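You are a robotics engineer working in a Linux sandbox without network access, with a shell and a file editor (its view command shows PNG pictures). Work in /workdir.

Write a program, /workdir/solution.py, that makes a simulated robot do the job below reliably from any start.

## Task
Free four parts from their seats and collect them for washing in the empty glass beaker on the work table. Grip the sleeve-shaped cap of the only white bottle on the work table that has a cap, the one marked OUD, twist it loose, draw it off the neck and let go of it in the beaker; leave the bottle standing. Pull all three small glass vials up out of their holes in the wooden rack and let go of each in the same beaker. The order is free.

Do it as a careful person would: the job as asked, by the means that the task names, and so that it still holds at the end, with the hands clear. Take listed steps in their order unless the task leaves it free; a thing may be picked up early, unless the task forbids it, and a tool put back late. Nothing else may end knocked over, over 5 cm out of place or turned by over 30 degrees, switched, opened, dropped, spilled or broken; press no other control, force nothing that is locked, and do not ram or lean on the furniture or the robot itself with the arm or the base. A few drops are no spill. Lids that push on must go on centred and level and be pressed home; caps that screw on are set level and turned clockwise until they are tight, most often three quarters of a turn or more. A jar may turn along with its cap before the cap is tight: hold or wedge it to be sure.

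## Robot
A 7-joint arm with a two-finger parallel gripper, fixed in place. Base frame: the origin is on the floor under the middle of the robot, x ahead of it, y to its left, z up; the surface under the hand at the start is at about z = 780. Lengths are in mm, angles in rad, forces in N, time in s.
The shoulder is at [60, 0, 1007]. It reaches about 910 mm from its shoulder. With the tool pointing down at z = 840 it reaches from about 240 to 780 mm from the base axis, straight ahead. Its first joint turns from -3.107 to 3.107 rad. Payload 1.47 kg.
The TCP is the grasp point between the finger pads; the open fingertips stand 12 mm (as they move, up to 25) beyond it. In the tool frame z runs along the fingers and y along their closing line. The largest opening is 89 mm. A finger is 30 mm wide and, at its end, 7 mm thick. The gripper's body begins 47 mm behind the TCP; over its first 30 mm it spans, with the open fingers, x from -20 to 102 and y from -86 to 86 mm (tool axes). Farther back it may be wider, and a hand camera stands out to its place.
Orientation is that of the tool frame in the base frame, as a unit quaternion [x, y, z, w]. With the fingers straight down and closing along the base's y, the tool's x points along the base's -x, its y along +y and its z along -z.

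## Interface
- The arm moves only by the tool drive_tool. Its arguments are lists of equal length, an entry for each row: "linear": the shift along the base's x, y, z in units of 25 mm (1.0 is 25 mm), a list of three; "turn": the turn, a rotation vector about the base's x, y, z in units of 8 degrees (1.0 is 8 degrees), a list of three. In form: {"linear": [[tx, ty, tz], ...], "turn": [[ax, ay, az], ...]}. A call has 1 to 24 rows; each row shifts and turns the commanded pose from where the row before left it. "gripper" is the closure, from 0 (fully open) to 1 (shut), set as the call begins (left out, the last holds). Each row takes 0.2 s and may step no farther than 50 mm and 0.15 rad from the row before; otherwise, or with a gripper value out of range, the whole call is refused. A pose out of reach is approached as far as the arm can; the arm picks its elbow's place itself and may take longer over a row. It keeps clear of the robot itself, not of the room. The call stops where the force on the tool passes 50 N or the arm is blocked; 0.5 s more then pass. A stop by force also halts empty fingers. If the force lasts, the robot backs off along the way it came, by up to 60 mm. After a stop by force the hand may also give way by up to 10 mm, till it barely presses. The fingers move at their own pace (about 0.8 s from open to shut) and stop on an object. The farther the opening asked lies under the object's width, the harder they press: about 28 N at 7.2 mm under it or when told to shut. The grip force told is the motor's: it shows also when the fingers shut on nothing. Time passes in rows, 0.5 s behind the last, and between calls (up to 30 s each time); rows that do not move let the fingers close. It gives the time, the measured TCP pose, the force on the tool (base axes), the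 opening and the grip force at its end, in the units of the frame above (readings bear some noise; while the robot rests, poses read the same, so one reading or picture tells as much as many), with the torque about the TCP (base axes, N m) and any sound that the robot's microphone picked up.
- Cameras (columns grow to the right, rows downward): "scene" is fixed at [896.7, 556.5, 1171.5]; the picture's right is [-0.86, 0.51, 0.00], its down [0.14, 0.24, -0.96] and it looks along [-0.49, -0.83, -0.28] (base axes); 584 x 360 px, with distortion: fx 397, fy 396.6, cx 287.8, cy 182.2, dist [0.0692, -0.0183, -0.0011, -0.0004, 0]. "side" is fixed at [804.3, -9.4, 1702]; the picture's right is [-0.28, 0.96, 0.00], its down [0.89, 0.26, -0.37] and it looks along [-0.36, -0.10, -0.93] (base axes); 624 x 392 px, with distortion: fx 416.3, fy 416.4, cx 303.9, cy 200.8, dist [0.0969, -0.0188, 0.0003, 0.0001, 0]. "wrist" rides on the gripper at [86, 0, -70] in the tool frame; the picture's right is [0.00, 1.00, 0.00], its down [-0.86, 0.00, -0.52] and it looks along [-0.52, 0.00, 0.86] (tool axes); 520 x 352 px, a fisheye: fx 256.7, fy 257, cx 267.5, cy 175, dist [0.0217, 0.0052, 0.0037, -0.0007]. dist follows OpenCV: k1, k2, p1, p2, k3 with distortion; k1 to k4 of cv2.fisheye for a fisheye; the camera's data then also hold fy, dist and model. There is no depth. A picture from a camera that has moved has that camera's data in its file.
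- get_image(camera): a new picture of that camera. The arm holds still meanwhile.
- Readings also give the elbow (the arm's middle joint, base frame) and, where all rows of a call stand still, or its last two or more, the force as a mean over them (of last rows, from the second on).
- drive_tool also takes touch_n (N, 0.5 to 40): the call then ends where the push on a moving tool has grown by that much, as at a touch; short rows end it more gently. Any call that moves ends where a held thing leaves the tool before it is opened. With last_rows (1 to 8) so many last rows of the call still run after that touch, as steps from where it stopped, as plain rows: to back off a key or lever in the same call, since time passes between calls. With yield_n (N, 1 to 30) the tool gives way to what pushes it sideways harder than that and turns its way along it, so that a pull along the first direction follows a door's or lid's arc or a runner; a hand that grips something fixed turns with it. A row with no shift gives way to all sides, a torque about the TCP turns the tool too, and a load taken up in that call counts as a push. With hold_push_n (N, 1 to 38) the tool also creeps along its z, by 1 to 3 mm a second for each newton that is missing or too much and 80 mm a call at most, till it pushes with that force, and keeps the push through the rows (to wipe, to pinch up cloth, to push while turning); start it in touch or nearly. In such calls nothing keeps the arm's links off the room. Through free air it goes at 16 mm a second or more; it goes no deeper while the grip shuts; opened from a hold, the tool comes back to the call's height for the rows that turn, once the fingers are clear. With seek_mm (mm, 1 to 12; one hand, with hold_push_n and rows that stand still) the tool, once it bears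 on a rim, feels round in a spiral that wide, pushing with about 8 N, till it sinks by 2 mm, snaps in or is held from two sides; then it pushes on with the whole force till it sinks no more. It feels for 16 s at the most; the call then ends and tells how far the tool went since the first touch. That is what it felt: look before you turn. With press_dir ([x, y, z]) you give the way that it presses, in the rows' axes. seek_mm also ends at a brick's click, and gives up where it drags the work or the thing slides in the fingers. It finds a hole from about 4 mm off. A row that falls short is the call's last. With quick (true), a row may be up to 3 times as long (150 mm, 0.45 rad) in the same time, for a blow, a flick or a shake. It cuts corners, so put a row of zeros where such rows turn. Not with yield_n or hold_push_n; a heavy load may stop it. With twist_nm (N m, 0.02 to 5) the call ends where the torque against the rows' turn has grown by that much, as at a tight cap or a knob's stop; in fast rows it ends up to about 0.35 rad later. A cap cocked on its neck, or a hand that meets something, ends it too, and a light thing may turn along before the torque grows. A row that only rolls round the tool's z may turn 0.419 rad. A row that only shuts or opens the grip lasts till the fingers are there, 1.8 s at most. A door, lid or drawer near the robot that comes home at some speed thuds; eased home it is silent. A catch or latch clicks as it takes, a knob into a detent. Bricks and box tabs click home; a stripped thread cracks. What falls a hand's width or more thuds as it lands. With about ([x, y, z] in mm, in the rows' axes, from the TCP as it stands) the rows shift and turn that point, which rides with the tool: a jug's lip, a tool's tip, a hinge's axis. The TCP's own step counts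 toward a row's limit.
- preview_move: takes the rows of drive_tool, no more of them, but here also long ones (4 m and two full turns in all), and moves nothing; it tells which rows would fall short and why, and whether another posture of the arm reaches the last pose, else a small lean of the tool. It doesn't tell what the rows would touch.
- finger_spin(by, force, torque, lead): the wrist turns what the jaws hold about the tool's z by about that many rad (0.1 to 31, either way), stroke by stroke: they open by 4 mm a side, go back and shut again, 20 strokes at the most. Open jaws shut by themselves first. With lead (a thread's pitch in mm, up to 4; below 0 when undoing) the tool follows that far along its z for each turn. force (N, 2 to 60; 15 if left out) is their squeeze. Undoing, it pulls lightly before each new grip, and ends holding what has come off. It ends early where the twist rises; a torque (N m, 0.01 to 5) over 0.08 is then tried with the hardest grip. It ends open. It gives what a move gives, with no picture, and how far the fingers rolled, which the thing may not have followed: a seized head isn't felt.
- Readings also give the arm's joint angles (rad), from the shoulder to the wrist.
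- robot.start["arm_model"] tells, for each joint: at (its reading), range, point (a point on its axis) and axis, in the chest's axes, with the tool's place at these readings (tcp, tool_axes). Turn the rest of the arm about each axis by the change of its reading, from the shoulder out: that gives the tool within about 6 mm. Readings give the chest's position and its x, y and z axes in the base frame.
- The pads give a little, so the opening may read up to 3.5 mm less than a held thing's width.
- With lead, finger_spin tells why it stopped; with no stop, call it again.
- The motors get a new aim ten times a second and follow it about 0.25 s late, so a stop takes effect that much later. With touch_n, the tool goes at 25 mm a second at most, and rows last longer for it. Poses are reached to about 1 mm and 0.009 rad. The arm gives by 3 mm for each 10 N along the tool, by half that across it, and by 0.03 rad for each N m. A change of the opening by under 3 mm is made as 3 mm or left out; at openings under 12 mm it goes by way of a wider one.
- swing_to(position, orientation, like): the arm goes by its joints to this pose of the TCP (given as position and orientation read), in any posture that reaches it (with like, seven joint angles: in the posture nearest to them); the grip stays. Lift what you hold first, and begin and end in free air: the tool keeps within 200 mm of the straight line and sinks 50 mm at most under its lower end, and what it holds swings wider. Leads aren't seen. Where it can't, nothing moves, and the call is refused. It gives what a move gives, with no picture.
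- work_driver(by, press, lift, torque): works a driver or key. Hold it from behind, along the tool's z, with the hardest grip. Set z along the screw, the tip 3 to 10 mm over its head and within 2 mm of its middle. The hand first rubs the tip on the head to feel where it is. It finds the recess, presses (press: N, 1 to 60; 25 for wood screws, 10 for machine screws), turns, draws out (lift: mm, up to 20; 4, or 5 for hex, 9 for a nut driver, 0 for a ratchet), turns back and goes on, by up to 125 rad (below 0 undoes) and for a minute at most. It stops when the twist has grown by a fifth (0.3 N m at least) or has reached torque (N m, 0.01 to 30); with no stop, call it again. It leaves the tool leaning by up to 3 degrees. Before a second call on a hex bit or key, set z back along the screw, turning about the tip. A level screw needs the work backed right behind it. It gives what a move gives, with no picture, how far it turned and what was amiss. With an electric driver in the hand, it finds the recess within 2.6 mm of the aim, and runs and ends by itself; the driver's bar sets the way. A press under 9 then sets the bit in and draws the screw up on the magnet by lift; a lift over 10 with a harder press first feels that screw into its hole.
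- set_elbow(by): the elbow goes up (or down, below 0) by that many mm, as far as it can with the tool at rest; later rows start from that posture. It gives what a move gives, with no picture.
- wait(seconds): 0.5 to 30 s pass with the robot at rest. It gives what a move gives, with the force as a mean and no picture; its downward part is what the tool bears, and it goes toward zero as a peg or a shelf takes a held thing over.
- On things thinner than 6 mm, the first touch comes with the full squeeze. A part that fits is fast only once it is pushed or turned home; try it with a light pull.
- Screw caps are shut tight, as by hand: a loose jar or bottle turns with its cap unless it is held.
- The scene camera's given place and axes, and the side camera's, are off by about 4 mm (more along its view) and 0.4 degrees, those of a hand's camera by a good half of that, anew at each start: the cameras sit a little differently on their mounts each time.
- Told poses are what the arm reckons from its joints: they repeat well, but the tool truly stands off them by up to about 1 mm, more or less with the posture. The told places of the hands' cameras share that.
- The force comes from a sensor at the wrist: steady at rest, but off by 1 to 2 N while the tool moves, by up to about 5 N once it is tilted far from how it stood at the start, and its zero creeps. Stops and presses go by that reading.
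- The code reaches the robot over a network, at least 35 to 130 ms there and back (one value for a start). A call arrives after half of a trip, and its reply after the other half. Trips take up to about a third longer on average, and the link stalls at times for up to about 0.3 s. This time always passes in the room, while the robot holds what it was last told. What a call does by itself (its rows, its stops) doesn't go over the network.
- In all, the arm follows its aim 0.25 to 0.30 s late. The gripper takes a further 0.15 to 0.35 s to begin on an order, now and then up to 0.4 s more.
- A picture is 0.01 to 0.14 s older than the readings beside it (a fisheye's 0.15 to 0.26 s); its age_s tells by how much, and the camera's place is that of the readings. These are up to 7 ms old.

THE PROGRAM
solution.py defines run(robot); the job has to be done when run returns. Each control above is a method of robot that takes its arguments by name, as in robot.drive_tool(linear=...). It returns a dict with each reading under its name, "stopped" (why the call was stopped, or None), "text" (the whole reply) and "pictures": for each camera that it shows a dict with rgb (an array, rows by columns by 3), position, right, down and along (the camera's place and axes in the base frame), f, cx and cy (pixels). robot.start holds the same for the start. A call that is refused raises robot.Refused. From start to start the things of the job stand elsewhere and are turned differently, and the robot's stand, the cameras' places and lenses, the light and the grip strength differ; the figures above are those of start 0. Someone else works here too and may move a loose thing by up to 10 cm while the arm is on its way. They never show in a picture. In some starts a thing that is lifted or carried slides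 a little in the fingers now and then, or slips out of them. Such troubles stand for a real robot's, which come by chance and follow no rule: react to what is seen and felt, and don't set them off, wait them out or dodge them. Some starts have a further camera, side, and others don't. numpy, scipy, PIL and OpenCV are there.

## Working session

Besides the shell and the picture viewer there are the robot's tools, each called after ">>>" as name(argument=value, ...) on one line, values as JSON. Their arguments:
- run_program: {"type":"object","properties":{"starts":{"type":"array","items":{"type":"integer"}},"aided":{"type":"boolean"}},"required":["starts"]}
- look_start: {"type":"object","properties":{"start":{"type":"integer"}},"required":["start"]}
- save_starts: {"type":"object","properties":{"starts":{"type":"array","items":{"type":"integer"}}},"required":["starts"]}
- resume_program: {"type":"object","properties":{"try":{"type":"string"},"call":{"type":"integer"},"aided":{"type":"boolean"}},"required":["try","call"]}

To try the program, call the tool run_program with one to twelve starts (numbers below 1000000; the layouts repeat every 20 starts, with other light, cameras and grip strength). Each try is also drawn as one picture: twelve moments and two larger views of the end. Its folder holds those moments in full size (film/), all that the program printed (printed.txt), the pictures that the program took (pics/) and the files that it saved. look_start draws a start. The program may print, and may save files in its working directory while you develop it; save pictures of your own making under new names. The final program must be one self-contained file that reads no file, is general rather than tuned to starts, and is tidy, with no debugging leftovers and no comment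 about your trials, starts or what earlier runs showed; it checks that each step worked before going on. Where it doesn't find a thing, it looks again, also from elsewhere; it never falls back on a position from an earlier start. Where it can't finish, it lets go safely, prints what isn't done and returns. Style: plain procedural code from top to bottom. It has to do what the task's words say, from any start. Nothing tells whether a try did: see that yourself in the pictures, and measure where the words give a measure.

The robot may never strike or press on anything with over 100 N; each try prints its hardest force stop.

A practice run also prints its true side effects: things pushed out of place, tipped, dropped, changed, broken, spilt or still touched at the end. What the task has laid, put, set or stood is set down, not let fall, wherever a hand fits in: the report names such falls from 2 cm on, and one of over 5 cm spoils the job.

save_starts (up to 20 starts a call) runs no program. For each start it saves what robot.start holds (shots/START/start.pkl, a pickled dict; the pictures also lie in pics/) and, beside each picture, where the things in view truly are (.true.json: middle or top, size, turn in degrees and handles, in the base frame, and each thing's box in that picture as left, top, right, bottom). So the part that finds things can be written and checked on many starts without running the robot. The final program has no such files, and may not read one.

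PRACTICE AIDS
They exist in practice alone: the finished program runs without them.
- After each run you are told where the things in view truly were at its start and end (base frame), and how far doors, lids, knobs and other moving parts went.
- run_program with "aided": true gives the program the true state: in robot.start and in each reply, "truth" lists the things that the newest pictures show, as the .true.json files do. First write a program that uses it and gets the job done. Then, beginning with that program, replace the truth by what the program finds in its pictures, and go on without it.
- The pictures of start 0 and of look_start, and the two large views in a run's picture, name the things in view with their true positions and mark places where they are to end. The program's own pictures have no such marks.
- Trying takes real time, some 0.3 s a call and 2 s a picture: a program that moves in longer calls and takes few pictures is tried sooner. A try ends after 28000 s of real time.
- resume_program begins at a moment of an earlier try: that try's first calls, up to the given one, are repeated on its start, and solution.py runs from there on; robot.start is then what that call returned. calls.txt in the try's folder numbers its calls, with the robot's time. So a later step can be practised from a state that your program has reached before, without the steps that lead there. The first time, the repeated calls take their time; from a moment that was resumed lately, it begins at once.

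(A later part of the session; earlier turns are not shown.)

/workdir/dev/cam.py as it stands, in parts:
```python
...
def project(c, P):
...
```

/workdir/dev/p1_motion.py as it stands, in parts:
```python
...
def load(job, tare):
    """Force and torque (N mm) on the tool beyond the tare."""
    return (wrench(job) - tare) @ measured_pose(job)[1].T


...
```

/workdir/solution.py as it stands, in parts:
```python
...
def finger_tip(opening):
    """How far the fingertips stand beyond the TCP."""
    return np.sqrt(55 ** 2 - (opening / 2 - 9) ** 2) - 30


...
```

>>> run_program(starts=[1,2,3,4,6,7,9,10,11,13], aided=true)

```text
start 1: the program ran to its end; ended at 251 s after 174 calls; force stops 0; side effects: none; picture: runs/019_start1/film.png
truly, at the start (base frame, mm): perfume stock bottle middle [533.0, -269.0, 853.0], turned -89.0 degrees; beaker top [654.0, -33.0, 784.0], turned -90.0 degrees; glass vial middle [575.0, 100.0, 804.0], turned 90.0 degrees; glass vial middle [653.0, 100.0, 804.0], turned 90.0 degrees; glass vial middle [627.0, 100.0, 804.0], turned 90.0 degrees; bottle cap middle [533.0, -269.0, 922.0], turned -89.0 degrees
truly, at the end (base frame, mm): perfume stock bottle middle [533.0, -269.0, 853.0], turned -88.0 degrees; beaker top [654.0, -33.0, 784.0], turned -89.0 degrees; glass vial middle [659.0, -53.0, 802.0], turned -179.0 degrees; glass vial middle [654.0, -13.0, 825.0], turned 173.0 degrees; glass vial middle [656.0, -40.0, 827.0], turned -168.0 degrees; lab beaker middle [654.0, -31.0, 827.0], turned -89.0 degrees; bottle cap middle [654.0, -33.0, 797.0], turned 88.0 degrees; vial rack middle [640.0, 99.0, 790.0], turned 0.0 degrees; vial stopper middle [894.0, -121.0, 794.0], turned -130.0 degrees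; vial stopper middle [895.0, -114.0, 785.0], turned -127.0 degrees; vial stopper middle [900.0, -112.0, 788.0], turned -173.0 degrees; vial stopper middle [894.0, -116.0, 789.0], turned -145.0 degrees; vial stopper middle [895.0, -125.0, 788.0], turned -4.0 degrees; vial stopper middle [913.0, -112.0, 788.0], turned -118.0 degrees; vial stopper middle [905.0, -104.0, 794.0], turned -103.0 degrees; vial stopper middle [906.0, -156.0, 788.0], turned -111.0 degrees
lift 0 [ 0.1  -0.14 -0.22] 24.5
END [([5.0, -20.0, 18.0], 0), ([0.0, 20.0, 41.0], 154), ([2.0, -7.0, 43.0], 0)] [ 0.  0. 13.] 0

start 2: the program ran to its end; ended at 299 s after 203 calls; force stops 0; side effects: none; picture: runs/019_start2/film.png
truly, at the start (base frame, mm): perfume stock bottle middle [856.0, -49.0, 853.0], turned 179.0 degrees; beaker top [532.0, -112.0, 784.0], turned 138.0 degrees; glass vial middle [625.0, 150.0, 804.0], turned 90.0 degrees; glass vial middle [703.0, 150.0, 804.0], turned 90.0 degrees; glass vial middle [677.0, 150.0, 804.0], turned 90.0 degrees; lab beaker middle [533.0, -113.0, 827.0], turned 138.0 degrees
truly, at the end (base frame, mm): perfume stock bottle middle [855.0, -50.0, 853.0], turned -179.0 degrees; beaker top [532.0, -112.0, 784.0], turned 138.0 degrees; glass vial middle [535.0, -100.0, 826.0], turned 153.0 degrees; bottle cap middle [519.0, -139.0, 888.0], turned -76.0 degrees; lab beaker middle [533.0, -113.0, 827.0], turned 138.0 degrees; vial rack middle [690.0, 150.0, 790.0], turned 0.0 degrees
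lift 28 [ 0.52 -0.55  0.06] 24.4
END [([-2.0, -4.0, 18.0], 0), ([3.0, 12.0, 42.0], 90), ([5.0, 12.0, 18.0], 180)] [-13. -27. 104.] 0

start 3: the program ran to its end; ended at 254 s after 175 calls; force stops 0; side effects: none; picture: runs/019_start3/film.png
truly, at the start (base frame, mm): perfume stock bottle middle [471.0, 83.0, 853.0], turned 120.0 degrees; beaker top [615.0, -275.0, 784.0], turned 15.0 degrees; glass vial middle [525.0, 250.0, 804.0], turned 90.0 degrees; glass vial middle [603.0, 250.0, 804.0], turned 90.0 degrees; glass vial middle [577.0, 250.0, 804.0], turned 90.0 degrees; bottle cap middle [471.0, 83.0, 922.0], turned 120.0 degrees; vial rack middle [590.0, 250.0, 790.0], turned 0.0 degrees
truly, at the end (base frame, mm): perfume stock bottle middle [471.0, 83.0, 853.0], turned 121.0 degrees; beaker top [615.0, -275.0, 784.0], turned 15.0 degrees; glass vial middle [632.0, -283.0, 790.0], turned 153.0 degrees; glass vial middle [618.0, -265.0, 815.0], turned 173.0 degrees; glass vial middle [610.0, -295.0, 825.0], turned -175.0 degrees; lab beaker middle [613.0, -276.0, 827.0], turned 15.0 degrees; bottle cap middle [614.0, -275.0, 797.0], turned -115.0 degrees; taped carton middle [861.0, -130.0, 894.0], turned -90.0 degrees; chipped board middle [883.0, -204.0, 786.0], turned -90.0 degrees; vial stopper middle [865.0, -23.0, 785.0], turned -85.0 degrees; vial stopper middle [857.0, -6.0, 788.0], turned -111.0 degrees; vial stopper middle [868.0, -12.0, 789.0], turned -92.0 degrees; vial stopper middle [845.0, 25.0, 788.0], turned -4.0 degrees; vial stopper middle [874.0, -8.0, 795.0], turned 45.0 degrees; vial stopper middle [856.0, 19.0, 787.0], turned -124.0 degrees; vial stopper middle [844.0, 34.0, 789.0], turned -145.0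 degrees
lift 0 [0.1 0.8 0.1] 24.8
END [([17.0, -8.0, 6.0], 90), ([3.0, 10.0, 31.0], 91), ([-5.0, -20.0, 41.0], 18)] [-1.  0. 13.] 0

start 4: the program ran to its end; ended at 248 s after 172 calls; force stops 0; side effects: none; picture: runs/019_start4/film.png
truly, at the start (base frame, mm): perfume stock bottle middle [623.0, -4.0, 853.0], turned 20.0 degrees; beaker top [460.0, -147.0, 784.0], turned 23.0 degrees; glass vial middle [625.0, 100.0, 804.0], turned 90.0 degrees; glass vial middle [703.0, 100.0, 804.0], turned 90.0 degrees; glass vial middle [677.0, 100.0, 804.0], turned 90.0 degrees; bottle cap middle [623.0, -4.0, 922.0], turned 20.0 degrees; lab beaker middle [458.0, -148.0, 827.0], turned 23.0 degrees
truly, at the end (base frame, mm): perfume stock bottle middle [624.0, -2.0, 853.0], turned 21.0 degrees; beaker top [460.0, -147.0, 784.0], turned 23.0 degrees; glass vial middle [463.0, -136.0, 815.0], turned 123.0 degrees; glass vial middle [463.0, -163.0, 827.0], turned 113.0 degrees; glass vial middle [474.0, -157.0, 827.0], turned 95.0 degrees; lab beaker middle [458.0, -148.0, 827.0], turned 23.0 degrees; bottle cap middle [459.0, -147.0, 797.0], turned 83.0 degrees; vial rack middle [690.0, 100.0, 790.0], turned 0.0 degrees
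lift 0 [-0.03 -0.01 -0.23] 24.4
END [([3.0, 11.0, 31.0], 91), ([3.0, -16.0, 43.0], 41), ([14.0, -10.0, 43.0], 36)] [-1.  0. 13.] 0

start 6: the program ran to its end; ended at 238 s after 163 calls; force stops 0; side effects: none; picture: runs/019_start6/film.png
truly, at the start (base frame, mm): perfume stock bottle middle [787.0, -136.0, 853.0], turned -89.0 degrees; beaker top [500.0, -183.0, 784.0], turned -117.0 degrees; lab beaker middle [501.0, -182.0, 827.0], turned -117.0 degrees
truly, at the end (base frame, mm): perfume stock bottle middle [786.0, -134.0, 853.0], turned -87.0 degrees; beaker top [498.0, -184.0, 784.0], turned -121.0 degrees; glass vial middle [484.0, -200.0, 802.0], turned 158.0 degrees; glass vial middle [677.0, 50.0, 804.0], turned 90.0 degrees; lab beaker middle [498.0, -182.0, 827.0], turned -121.0 degrees; bottle cap middle [495.0, -182.0, 797.0], turned 2.0 degrees; vial rack middle [690.0, 50.0, 790.0], turned 0.0 degrees
lift 15 [-0.66  0.3  -0.03] 24.3
no vials
END [([179.0, 234.0, 20.0], 0)] [-3.  2. 13.] 0

start 7: the program ran to its end; ended at 244 s after 173 calls; force stops 0; side effects: none; picture: runs/019_start7/film.png
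truly, at the start (base frame, mm): perfume stock bottle middle [446.0, -71.0, 853.0], turned -13.0 degrees; beaker top [443.0, -332.0, 784.0], turned -153.0 degrees; lab beaker middle [445.0, -331.0, 827.0], turned -153.0 degrees; bottle cap middle [446.0, -71.0, 922.0], turned -13.0 degrees
truly, at the end (base frame, mm): perfume stock bottle middle [446.0, -71.0, 853.0], turned -12.0 degrees; beaker top [443.0, -332.0, 784.0], turned -153.0 degrees; glass vial middle [437.0, -342.0, 828.0], turned 153.0 degrees; glass vial middle [431.0, -351.0, 862.0], turned 153.0 degrees; glass vial middle [383.0, -419.0, 786.0], turned 159.0 degrees; lab beaker middle [445.0, -331.0, 827.0], turned -153.0 degrees; bottle cap middle [443.0, -332.0, 797.0], turned 105.0 degrees
lift 0 [ 0.02 -0.09 -0.15] 24.5
END [([-6.0, -10.0, 44.0], 16), ([-12.0, -19.0, 78.0], 16), ([-60.0, -87.0, 2.0], 91)] [ 0.  0. 13.] 0

start 9: the program ran to its end; ended at 261 s after 173 calls; force stops 0; side effects: none; picture: runs/019_start9/film.png
truly, at the start (base frame, mm): perfume stock bottle middle [535.0, -185.0, 853.0], turned 157.0 degrees; beaker top [691.0, -241.0, 784.0], turned -119.0 degrees; glass vial middle [753.0, 50.0, 804.0], turned 90.0 degrees; glass vial middle [727.0, 50.0, 804.0], turned 90.0 degrees
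truly, at the end (base frame, mm): perfume stock bottle middle [536.0, -186.0, 853.0], turned 158.0 degrees; beaker top [691.0, -241.0, 784.0], turned -119.0 degrees; glass vial middle [702.0, -230.0, 827.0], turned 173.0 degrees; glass vial middle [682.0, -259.0, 825.0], turned -174.0 degrees; lab beaker middle [692.0, -240.0, 827.0], turned -119.0 degrees; bottle cap middle [692.0, -240.0, 797.0], turned -49.0 degrees; vial rack middle [740.0, 50.0, 790.0], turned 0.0 degrees; taped carton middle [1011.0, -330.0, 894.0], turned -90.0 degrees; vial stopper middle [994.0, -171.0, 794.0], turned -130.0 degrees; vial stopper middle [995.0, -164.0, 785.0], turned -127.0 degrees; vial stopper middle [994.0, -166.0, 789.0], turned -145.0 degrees; vial stopper middle [995.0, -175.0, 788.0], turned -4.0 degrees; vial stopper middle [1006.0, -206.0, 788.0], turned -111.0 degrees; vial stopper middle [1003.0, -200.0, 785.0], turned -36.0 degrees; vial stopper middle [1015.0, -223.0, 785.0], turned -85.0 degrees; vial stopper middle [1005.0, -181.0, 787.0], turned -124.0 degrees
lift 0 [-0.23  0.64  0.23] 24.1
END [([3.0, -21.0, 18.0], 0), ([11.0, 11.0, 43.0], 37), ([-9.0, -18.0, 41.0], 24)] [ 1.  1. 13.] 0

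start 10: the program ran to its end; ended at 260 s after 183 calls; force stops 0; side effects: none; picture: runs/019_start10/film.png
truly, at the start (base frame, mm): perfume stock bottle middle [744.0, -102.0, 853.0], turned 116.0 degrees; beaker top [629.0, -133.0, 784.0], turned 104.0 degrees; glass vial middle [575.0, 100.0, 804.0], turned 90.0 degrees; glass vial middle [653.0, 100.0, 804.0], turned 90.0 degrees; glass vial middle [627.0, 100.0, 804.0], turned 90.0 degrees; lab beaker middle [629.0, -135.0, 827.0], turned 104.0 degrees; bottle cap middle [744.0, -102.0, 922.0], turned 116.0 degrees; vial rack middle [640.0, 100.0, 790.0], turned 0.0 degrees
truly, at the end (base frame, mm): perfume stock bottle middle [746.0, -97.0, 853.0], turned 117.0 degrees; beaker top [630.0, -133.0, 784.0], turned 103.0 degrees; glass vial middle [613.0, -149.0, 802.0], turned 172.0 degrees; glass vial middle [627.0, -139.0, 863.0], turned 120.0 degrees; glass vial middle [627.0, -139.0, 827.0], turned 152.0 degrees; lab beaker middle [630.0, -135.0, 827.0], turned 103.0 degrees; bottle cap middle [631.0, -134.0, 797.0], turned -119.0 degrees; vial rack middle [640.0, 100.0, 790.0], turned 0.0 degrees; vial stopper middle [894.0, -121.0, 794.0], turned -130.0 degrees; vial stopper middle [895.0, -114.0, 785.0], turned -127.0 degrees; vial stopper middle [894.0, -116.0, 789.0], turned -145.0 degrees; vial stopper middle [895.0, -125.0, 788.0], turned -4.0 degrees; vial stopper middle [906.0, -156.0, 788.0], turned -111.0 degrees; vial stopper middle [900.0, -112.0, 788.0], turned -173.0 degrees; taped carton middle [911.0, -280.0, 894.0], turned -90.0 degrees; vial stopper middle [905.0, -131.0, 787.0], turned -124.0 degrees
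lift 5 [-0.21 -0.32 -0.47] 24.5
END [([-17.0, -16.0, 18.0], 0), ([-3.0, -6.0, 79.0], 0), ([-3.0, -6.0, 43.0], 0)] [ 1. -1. 13.] 0

start 11: the program ran to its end; ended at 245 s after 172 calls; force stops 0; side effects: none; picture: runs/019_start11/film.png
truly, at the start (base frame, mm): perfume stock bottle middle [513.0, 164.0, 853.0], turned 166.0 degrees; beaker top [653.0, -192.0, 784.0], turned 150.0 degrees; glass vial middle [625.0, 150.0, 804.0], turned 90.0 degrees; glass vial middle [703.0, 150.0, 804.0], turned 90.0 degrees; glass vial middle [677.0, 150.0, 804.0], turned 90.0 degrees; lab beaker middle [654.0, -193.0, 827.0], turned 150.0 degrees; bottle cap middle [513.0, 164.0, 922.0], turned 166.0 degrees
truly, at the end (base frame, mm): perfume stock bottle middle [513.0, 165.0, 853.0], turned 167.0 degrees; beaker top [653.0, -192.0, 784.0], turned 150.0 degrees; glass vial middle [654.0, -194.0, 827.0], turned 178.0 degrees; glass vial middle [656.0, -180.0, 851.0], turned 173.0 degrees; glass vial middle [653.0, -172.0, 825.0], turned 170.0 degrees; lab beaker middle [655.0, -193.0, 827.0], turned 150.0 degrees; bottle cap middle [653.0, -192.0, 797.0], turned -87.0 degrees; taped carton middle [961.0, -230.0, 894.0], turned -90.0 degrees; vial stopper middle [944.0, -71.0, 794.0], turned -130.0 degrees; vial stopper middle [956.0, -106.0, 788.0], turned -111.0 degrees; vial rack middle [690.0, 153.0, 790.0], turned -1.0 degrees; vial stopper middle [945.0, -75.0, 788.0], turned -4.0 degrees; vial stopper middle [944.0, -66.0, 789.0], turned -145.0 degrees; vial stopper middle [953.0, -100.0, 785.0], turned -36.0 degrees; vial stopper middle [965.0, -123.0, 785.0], turned -85.0 degrees; vial stopper middle [945.0, -64.0, 785.0],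 turned -127.0 degrees
lift 0 [ 0.64 -0.56 -0.09] 24.8
END [([1.0, -2.0, 43.0], 0), ([3.0, 12.0, 67.0], 94), ([0.0, 20.0, 41.0], 158)] [ 0.  0. 13.] 0

start 13: the program ran to its end; ended at 253 s after 172 calls; force stops 0; side effects: none; picture: runs/019_start13/film.png
truly, at the start (base frame, mm): perfume stock bottle middle [379.0, -151.0, 853.0], turned -36.0 degrees; beaker top [469.0, -330.0, 784.0], turned 105.0 degrees; glass vial middle [475.0, 50.0, 804.0], turned 90.0 degrees; glass vial middle [553.0, 50.0, 804.0], turned 90.0 degrees; glass vial middle [527.0, 50.0, 804.0], turned 90.0 degrees; bottle cap middle [379.0, -151.0, 922.0], turned -36.0 degrees; lab beaker middle [469.0, -332.0, 827.0], turned 105.0 degrees
truly, at the end (base frame, mm): perfume stock bottle middle [379.0, -151.0, 853.0], turned -35.0 degrees; beaker top [469.0, -330.0, 784.0], turned 105.0 degrees; glass vial middle [473.0, -351.0, 802.0], turned 175.0 degrees; glass vial middle [467.0, -319.0, 815.0], turned -175.0 degrees; glass vial middle [463.0, -349.0, 825.0], turned -169.0 degrees; lab beaker middle [469.0, -332.0, 827.0], turned 105.0 degrees; bottle cap middle [469.0, -330.0, 797.0], turned 110.0 degrees; taped carton middle [811.0, -330.0, 894.0], turned -90.0 degrees; vial rack middle [540.0, 50.0, 790.0], turned 0.0 degrees; vial stopper middle [794.0, -171.0, 794.0], turned -130.0 degrees; vial stopper middle [806.0, -206.0, 788.0], turned -111.0 degrees; vial stopper middle [803.0, -200.0, 785.0], turned -36.0 degrees; vial stopper middle [815.0, -223.0, 785.0], turned -85.0 degrees; vial stopper middle [795.0, -175.0, 788.0], turned -4.0 degrees; vial stopper middle [794.0, -166.0, 789.0], turned -145.0 degrees; vial stopper middle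 [818.0, -212.0, 789.0], turned -92.0 degrees
lift 0 [0.05 0.09 0.11] 24.8
END [([4.0, -21.0, 18.0], 4), ([-2.0, 11.0, 31.0], 91), ([-6.0, -19.0, 41.0], 20)] [ 0.  0. 13.] 0
```

```bash
cd /workdir; for s in 2 6 7 11; do echo == $s; grep -v "^pt" runs/019_start$s/trace.txt | cut -c1-150; done; echo; grep "^pt\|^grip" runs/019_start10/trace.txt
```

```text
== 2
grip [ 45.   -52.22  45.18] 24.4
grip [ 45.   -52.22  45.18] 24.4
grip [ 45.   -52.22  45.18] 24.9
grip [ 45.   -52.22  45.18] 24.4
grip [ 45.   -52.22  45.18] 24.0
  ## ['follow', 'move', 'deliver'] 175.6 [518.1, -137.3, 921.9] 24.4 ["stopped in row 4: the force on the tool changed by as much as was asked; the co
release [518.0, -139.1, 923.8] 24.4 gap 253
vial [625. 150.] heading 0 lean 22 [  inf 34.74]
release [532.8, -111.5, 855.8] 12.1 gap 225
vial [677. 150.] heading 0 lean 22 [  inf 12.27]
  ## ['follow', 'move', 'deliver'] 249.3 [533.1, -111.8, 868.7] 12.1 ["stopped in row 17: the force on the tool changed by as much as was asked; the c
release [533.0, -111.6, 871.7] 12.1 gap 225
vial [703. 150.] heading 0 lean 22 [inf inf]
  ## ['follow', 'move', 'deliver'] 286.7 [532.8, -111.4, 868.0] 12.1 ["stopped in row 18: the force on the tool changed by as much as was asked; the c
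release [532.2, -111.8, 871.5] 12.1 gap 225
== 6
grip [ 35.   -73.63  52.42] 24.0
grip [ 35.   -73.63  52.42] 24.0
grip [ 35.   -73.63  52.42] 24.3
grip [ 35.   -73.63  52.42] 24.8
release [498.3, -185.1, 865.1] 24.3 gap 198
vial [625.  50.] heading 0 lean 22 [ inf 59.6]
  ## ['follow', 'move', 'deliver'] 186.6 [498.3, -184.2, 856.8] 11.1 ["stopped in row 18: the force on the tool changed by as much as was asked; the c
release [498.5, -184.1, 859.9] 11.1 gap 178
vial [703.  50.] heading 0 lean 22 [115.52    inf]
  ## ['follow', 'move', 'deliver'] 223.5 [498.0, -183.5, 858.6] 11.9 ["stopped in row 18: the force on the tool changed by as much as was asked; the c
release [498.2, -183.5, 860.6] 11.9 gap 178
== 7
grip [   0.   -113.55   92.71] 24.5
grip [   0.   -113.55   92.71] 24.5
release [443.0, -332.3, 862.2] 24.5 gap 128
vial [525. 100.] heading 0 lean 22 [78.11 59.6 ]
  ## ['follow', 'move', 'deliver'] 156.9 [443.1, -332.5, 858.2] 12.1 ["stopped in row 18: the force on the tool changed by as much as was asked; the c
release [442.9, -332.2, 860.7] 12.1 gap 126
vial [603. 100.] heading 0 lean 22 [101.4   inf]
  ## ['follow', 'move', 'deliver'] 195.6 [443.0, -332.5, 893.8] 12.1 ["stopped in row 12: the force on the tool changed by as much as was asked; the c
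release [443.0, -332.2, 896.9] 12.1 gap 126
vial [577. 100.] heading 0 lean 22 [89.26   inf]
  ## ['follow', 'move', 'deliver'] 232.8 [443.2, -332.7, 930.8] 12.1 ["stopped in row 4: the force on the tool changed by as much as was asked; the co
release [442.8, -332.3, 933.5] 12.1 gap 126
== 11
grip [  0.   -83.23 123.03] 24.5
grip [  0.   -83.23 123.03] 24.8
release [652.6, -192.7, 862.3] 24.8 gap 245
vial [625. 150.] heading 0 lean 0 [31.73 33.24]
release [653.5, -191.1, 855.9] 12.1 gap 244
vial [677. 151.] heading 0 lean 22 [34.65 11.6 ]
  ## ['follow', 'move', 'deliver'] 194.5 [653.6, -191.9, 894.6] 12.1 ["stopped in row 12: the force on the tool changed by as much as was asked; the c
release [653.7, -191.9, 896.6] 12.1 gap 244
vial [703. 152.] heading -1 lean 22 [58.95   inf]
  ## ['follow', 'move', 'deliver'] 232.8 [652.9, -192.2, 894.4] 12.1 ["stopped in row 12: the force on the tool changed by as much as was asked; the c
release [652.6, -192.1, 897.1] 12.1 gap 244

grip [ 25.   -88.7   71.73] 24.7
pt [ 1.6 -0.1 16.2] cop [-12.   1.] tw 26 z 956.0 o 24.7 h -89 cap 116.0 922.0 bot 116.0 0 [-0.4 -0. ] 
pt [ 1.1  0.2 21.2] cop [-8. -1.] tw 24 z 956.0 o 24.7 h -88 cap 116.0 922.0 bot 116.0 0 [-0.4 -0. ] 
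pt [-2.3  1.9 18.9] cop [ 14. -15.] tw 30 z 954.1 o 24.0 h -43 cap 153.0 923.0 bot 117.0 0 [-0.2  0.2] 
pt [-2.4  1.9 21.6] cop [  7. -17.] tw 36 z 954.3 o 24.0 h 2 cap -161.0 923.0 bot 117.0 0 [-0.2 -0. ] 
pt [ 0.3 -1.2 20.4] cop [-3.  3.] tw 37 z 954.7 o 24.0 h 49 cap -115.0 923.0 bot 117.0 0 [-0.3  0. ] 
pt [ 1.8 -2.3 23.4] cop [-13.  11.] tw 23 z 955.1 o 24.0 h 71 cap -92.0 924.0 bot 117.0 0 [-0.3  0.1] 
pt [-0.4 -0.3  0.3] cop [ 8. -1.] tw 0 z 955.1 o 24.0 h 72 cap -92.0 924.0 bot 116.0 0 [-0.9 -2.1] 
grip [ 25.   -88.7   71.73] 24.7
pt [ 2.9 -0.9 15.4] cop [-32.   9.] tw -1 z 957.2 o 24.7 h -89 cap -93.0 924.0 bot 116.0 0 [-0.4 -0. ] 
pt [ 2.2  0.  21.2] cop [-21.  -1.] tw 47 z 957.0 o 24.7 h -88 cap -93.0 924.0 bot 116.0 0 [-0.1 -0. ] 
pt [-2.   1.4 22.1] cop [  6. -14.] tw 69 z 957.3 o 24.7 h -43 cap -47.0 924.0 bot 116.0 0 [0.2 0.2] 
pt [-2.   1.1 21.3] cop [ 14. -16.] tw 63 z 957.6 o 24.7 h 3 cap -1.0 924.0 bot 117.0 0 [0.2 0. ] 
pt [ 0.3 -1.4 22. ] cop [-3.  8.] tw 37 z 958.1 o 24.7 h 49 cap 45.0 925.0 bot 117.0 0 [-0.   0.2] 
pt [ 1.9 -2.4 22.6] cop [-14.  16.] tw 44 z 958.3 o 24.7 h 72 cap 68.0 925.0 bot 117.0 0 [-0.1  0.2] 
pt [ 0.2 -0.4 -1.1] cop [-15.   6.] tw -10 z 958.6 o 24.7 h 72 cap 68.0 925.0 bot 117.0 0 [ 0.2 -0.9] 
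grip [ 25.   -88.7   71.73] 24.5
pt [ 2.6 -0.2 15.4] cop [-32.   5.] tw 58 z 958.5 o 24.5 h -89 cap 68.0 925.0 bot 117.0 0 [ 0.4 -0. ] 
pt [ 1.4 -0.3 21.7] cop [-12.   2.] tw 64 z 958.5 o 24.5 h -89 cap 68.0 925.0 bot 117.0 0 [ 0.5 -0. ] 
pt [-3.2  1.4 20.6] cop [ 20. -17.] tw 57 z 958.9 o 24.5 h -43 cap 114.0 925.0 bot 117.0 0 [-0.3  0.2] 
pt [-0.8  0.7 21.7] cop [  3. -11.] tw 22 z 959.1 o 24.5 h -9 cap 148.0 925.0 bot 117.0 0 [-0.3 -0. ] 
pt [-0.4 -0.3  0.8] cop [ -1. -10.] tw 19 z 959.4 o 24.5 h -8 cap 148.0 926.0 bot 117.0 0 [-0.2  0.9] 
```

```bash
cd /workdir && cat > dev/ds.py <<'E'
import pickle,glob,numpy as np,cv2,sys
np.set_printoptions(precision=2,suppress=True,linewidth=180)
def pics(pattern='runs/019_*', tags=None):
    for f in sorted(glob.glob('/workdir/'+pattern+'/log.pkl')):
        L=pickle.load(open(f,'rb'))
        for i,e in enumerate([e for e in L if e['kind']=='pic']):
            if tags is None or e['tag'] in tags:
                e['name']=f.split('/')[-2]+':%d'%i
                yield e
def sheet(ims,out,cols,sc=1.0):
    ims=[np.ascontiguousarray(i[:,:,::-1]) if i.ndim==3 else cv2.cvtColor(i,cv2.COLOR_GRAY2BGR) for i in ims]
    while len(ims)%cols: ims.append(np.zeros_like(ims[0]))
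    m=np.vstack([np.hstack(ims[i:i+cols]) for i in range(0,len(ims),cols)])
    cv2.imwrite(out,cv2.resize(m,None,fx=sc,fy=sc,interpolation=cv2.INTER_CUBIC if sc>1 else cv2.INTER_AREA))
def label(im,t):
    im=np.ascontiguousarray(im).copy(); cv2.putText(im,t,(4,12),0,0.42,(255,0,0),1); return im
E
python3 - <<'E'
import sys; sys.path.insert(0,'/workdir/dev')
from ds import *
E=list(pics('runs/019_start4'))
print([e['tag'] for e in E]); print({k:v for k,v in E[0]['pic'].items() if k!='rgb'})
sel=[E[i] for i in (0,1,2,3,5,7,8,10,11,12,13,14,15,16,17,18,19,20,21,len(E)-1)]
sheet([label(e['pic']['rgb'],e['name']+' '+e['tag']) for e in sel],'/workdir/dev/v.png',4,0.9)
E
```

```text
['first', 'survey', 'survey', 'survey', 'survey2', 'bottle', 'bottle', 'cap_near', 'cap_grip', 'cap_grip', 'cap_grip', 'cap_off', 'beaker_hover', 'beaker_near', 'beaker_in', 'beaker_after', 'rack', 'vial_near', 'vial_out', 'beaker_hover', 'beaker_near', 'beaker_in', 'beaker_after', 'rack', 'vial_near', 'vial_out', 'beaker_hover', 'beaker_near', 'beaker_in', 'beaker_after', 'rack', 'vial_near', 'vial_out', 'beaker_hover', 'beaker_near', 'beaker_in', 'beaker_after', 'end']
{'position': array([ 312.2,  -62.9, 1248.3]), 'right': array([ 0.,  1., -0.]), 'down': array([ 0.86, -0.  ,  0.52]), 'along': array([ 0.52, -0.  , -0.86]), 'f': 256.7, 'cx': 267.5, 'cy': 175.0, 'fy': 257.0, 'dist': array([ 0.02,  0.01,  0.  , -0.  ]), 'model': 'fisheye', 'age_s': 0.215}
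```

View /workdir/dev/v.png

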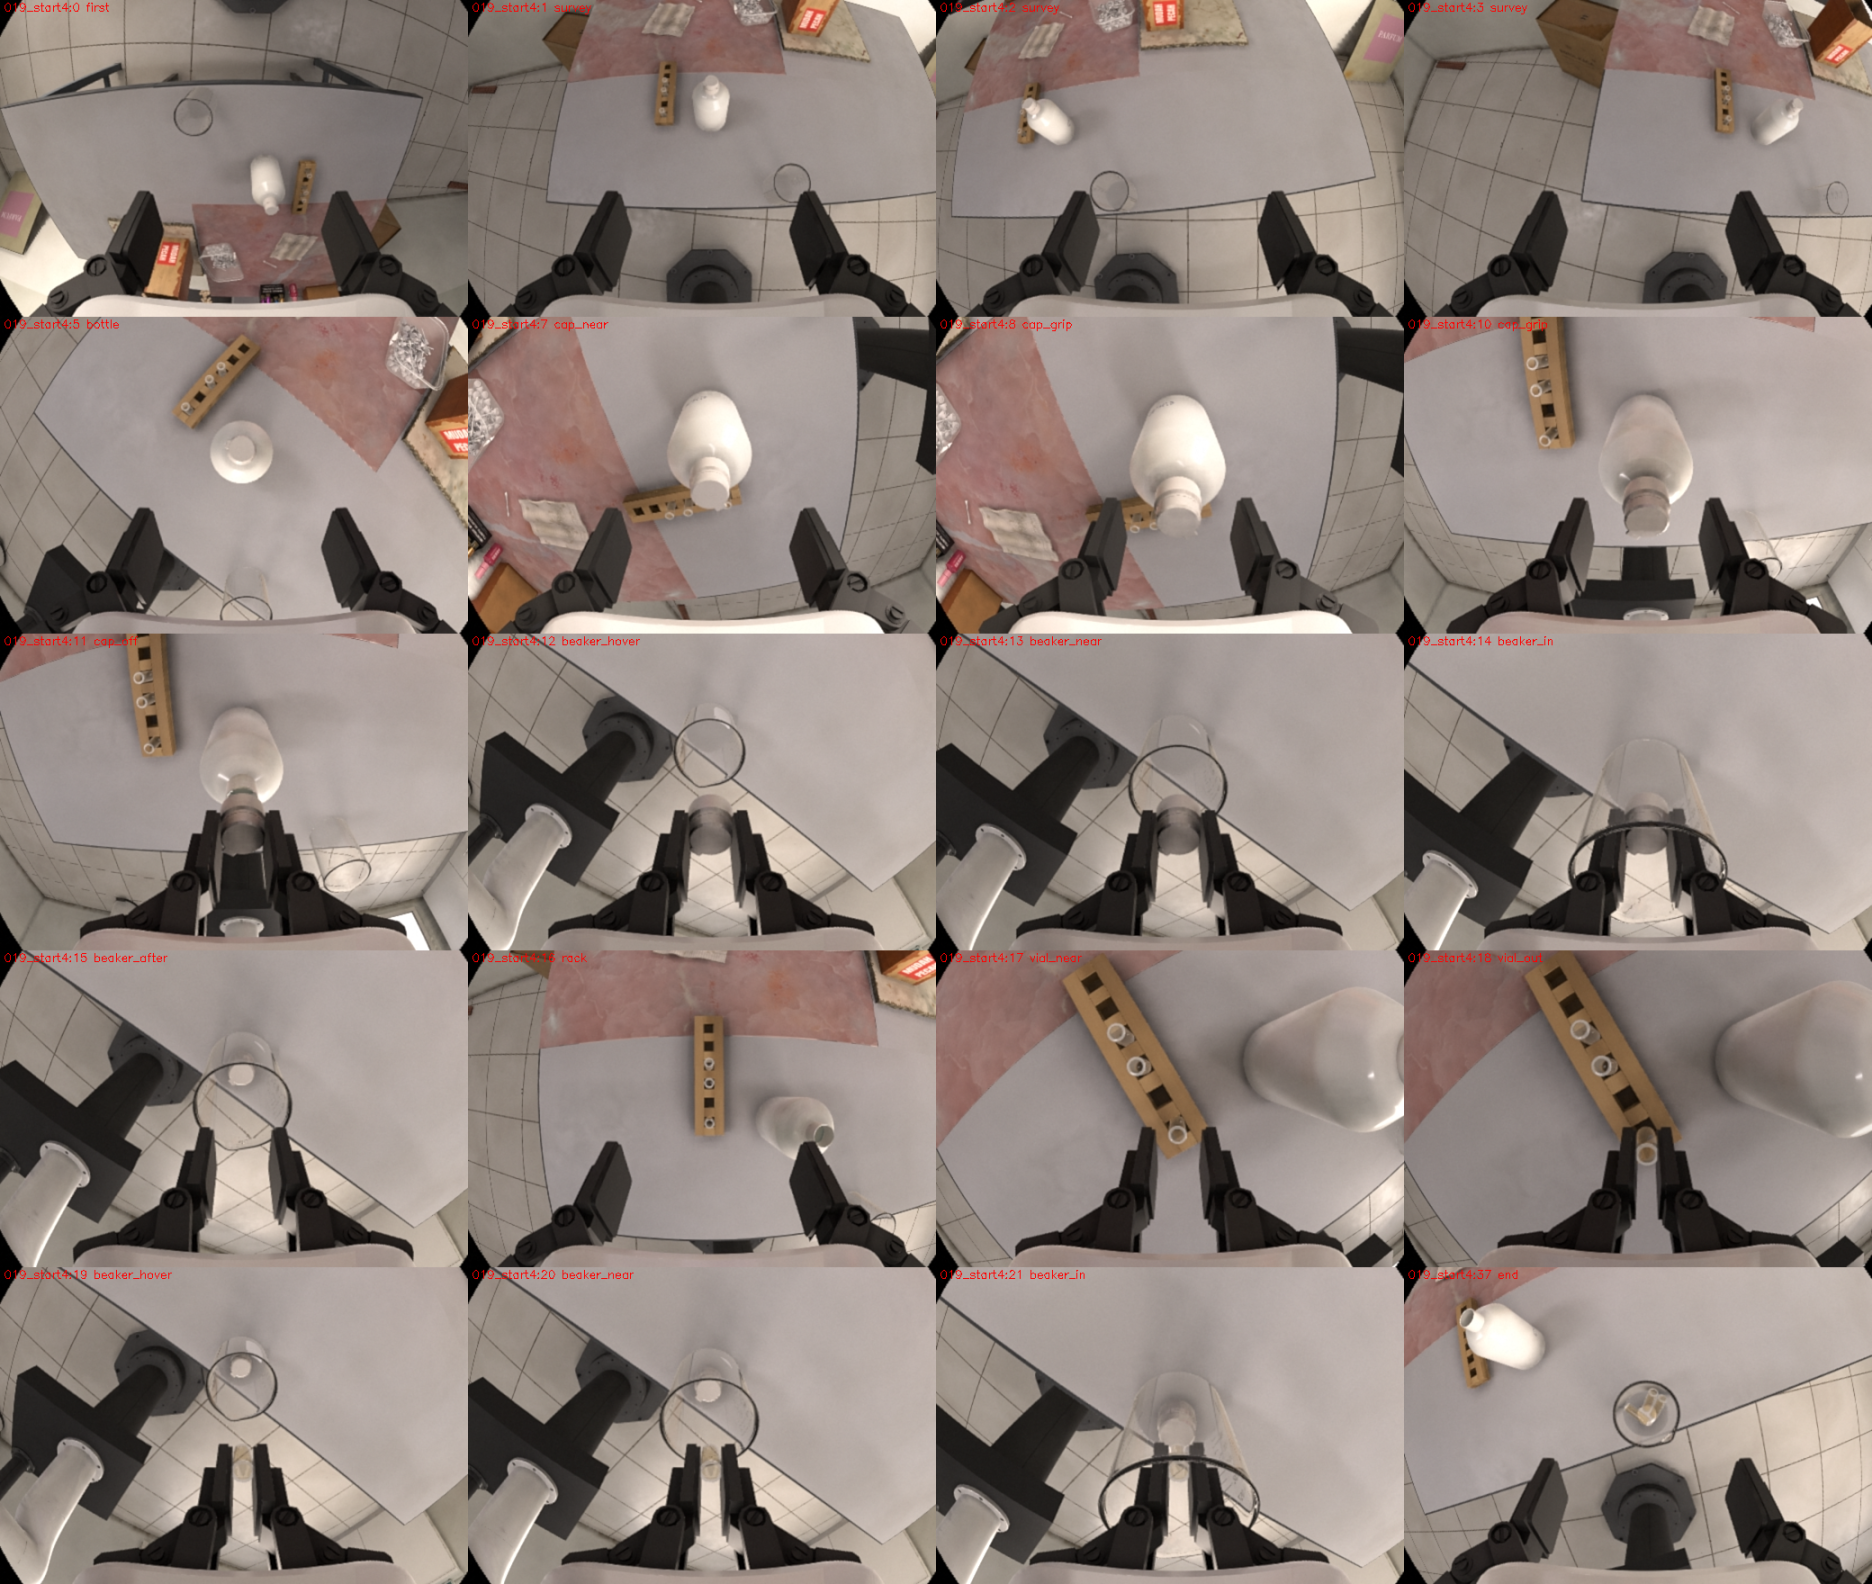

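```bash
cd /workdir && python3 - <<'E'
import sys; sys.path.insert(0,'/workdir/dev'); sys.path.insert(0,'/workdir')
from ds import *
from cam import project
import solution as S
ims=[]
for run in ('019_start4','019_start7','019_start1'):
  E=list(pics('runs/'+run,['rack','end']))
  e=E[0]; c=e['pic']; p,A=e['pose']; o=e['opening']; tip=S.finger_tip(o)
  print(o,tip,(c['position']-p)@A, c['along']@A, c['right']@A)
  for s,x0 in ((-1,110),(1,330)):
    k=6; y0=195
    im=cv2.resize((255*(c['rgb'][y0:y0+110,x0:x0+100]/255.)**0.55).astype(np.uint8),None,fx=k,fy=k,interpolation=cv2.INTER_CUBIC)
    pad=o/2
    poly=np.array([(15,pad+13,tip-39),(15,pad+13,tip-17),(15,pad+7,tip-17),(15,pad+7,tip),(15,pad,tip),(-15,pad,tip),(-15,pad,tip-39)])*[1,s,1]
    for a,b in zip(poly[:-1],poly[1:]):
      uv=project(c,p+np.linspace(a,b,12)@A.T)
      for u in uv: cv2.circle(im,tuple(np.round((u-[x0,y0]+0.5)*k-0.5).astype(int)),1,(255,0,0),-1)
    ims.append(im)
sheet([ims[i] for i in (0,2,4,1,3,5)],'/workdir/dev/v.png',3,1.0)
E
```

```text
88.8 12.093229859444143 [ 86.74   0.43 -70.72] [-0.52  0.    0.86] [ 0.  1. -0.]
88.7 12.135228728464256 [ 85.47  -0.84 -71.31] [-0.52 -0.    0.86] [0. 1. 0.]
88.9 12.051129592437825 [ 85.51  -1.11 -71.4 ] [-0.52 -0.    0.86] [0. 1. 0.]
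```

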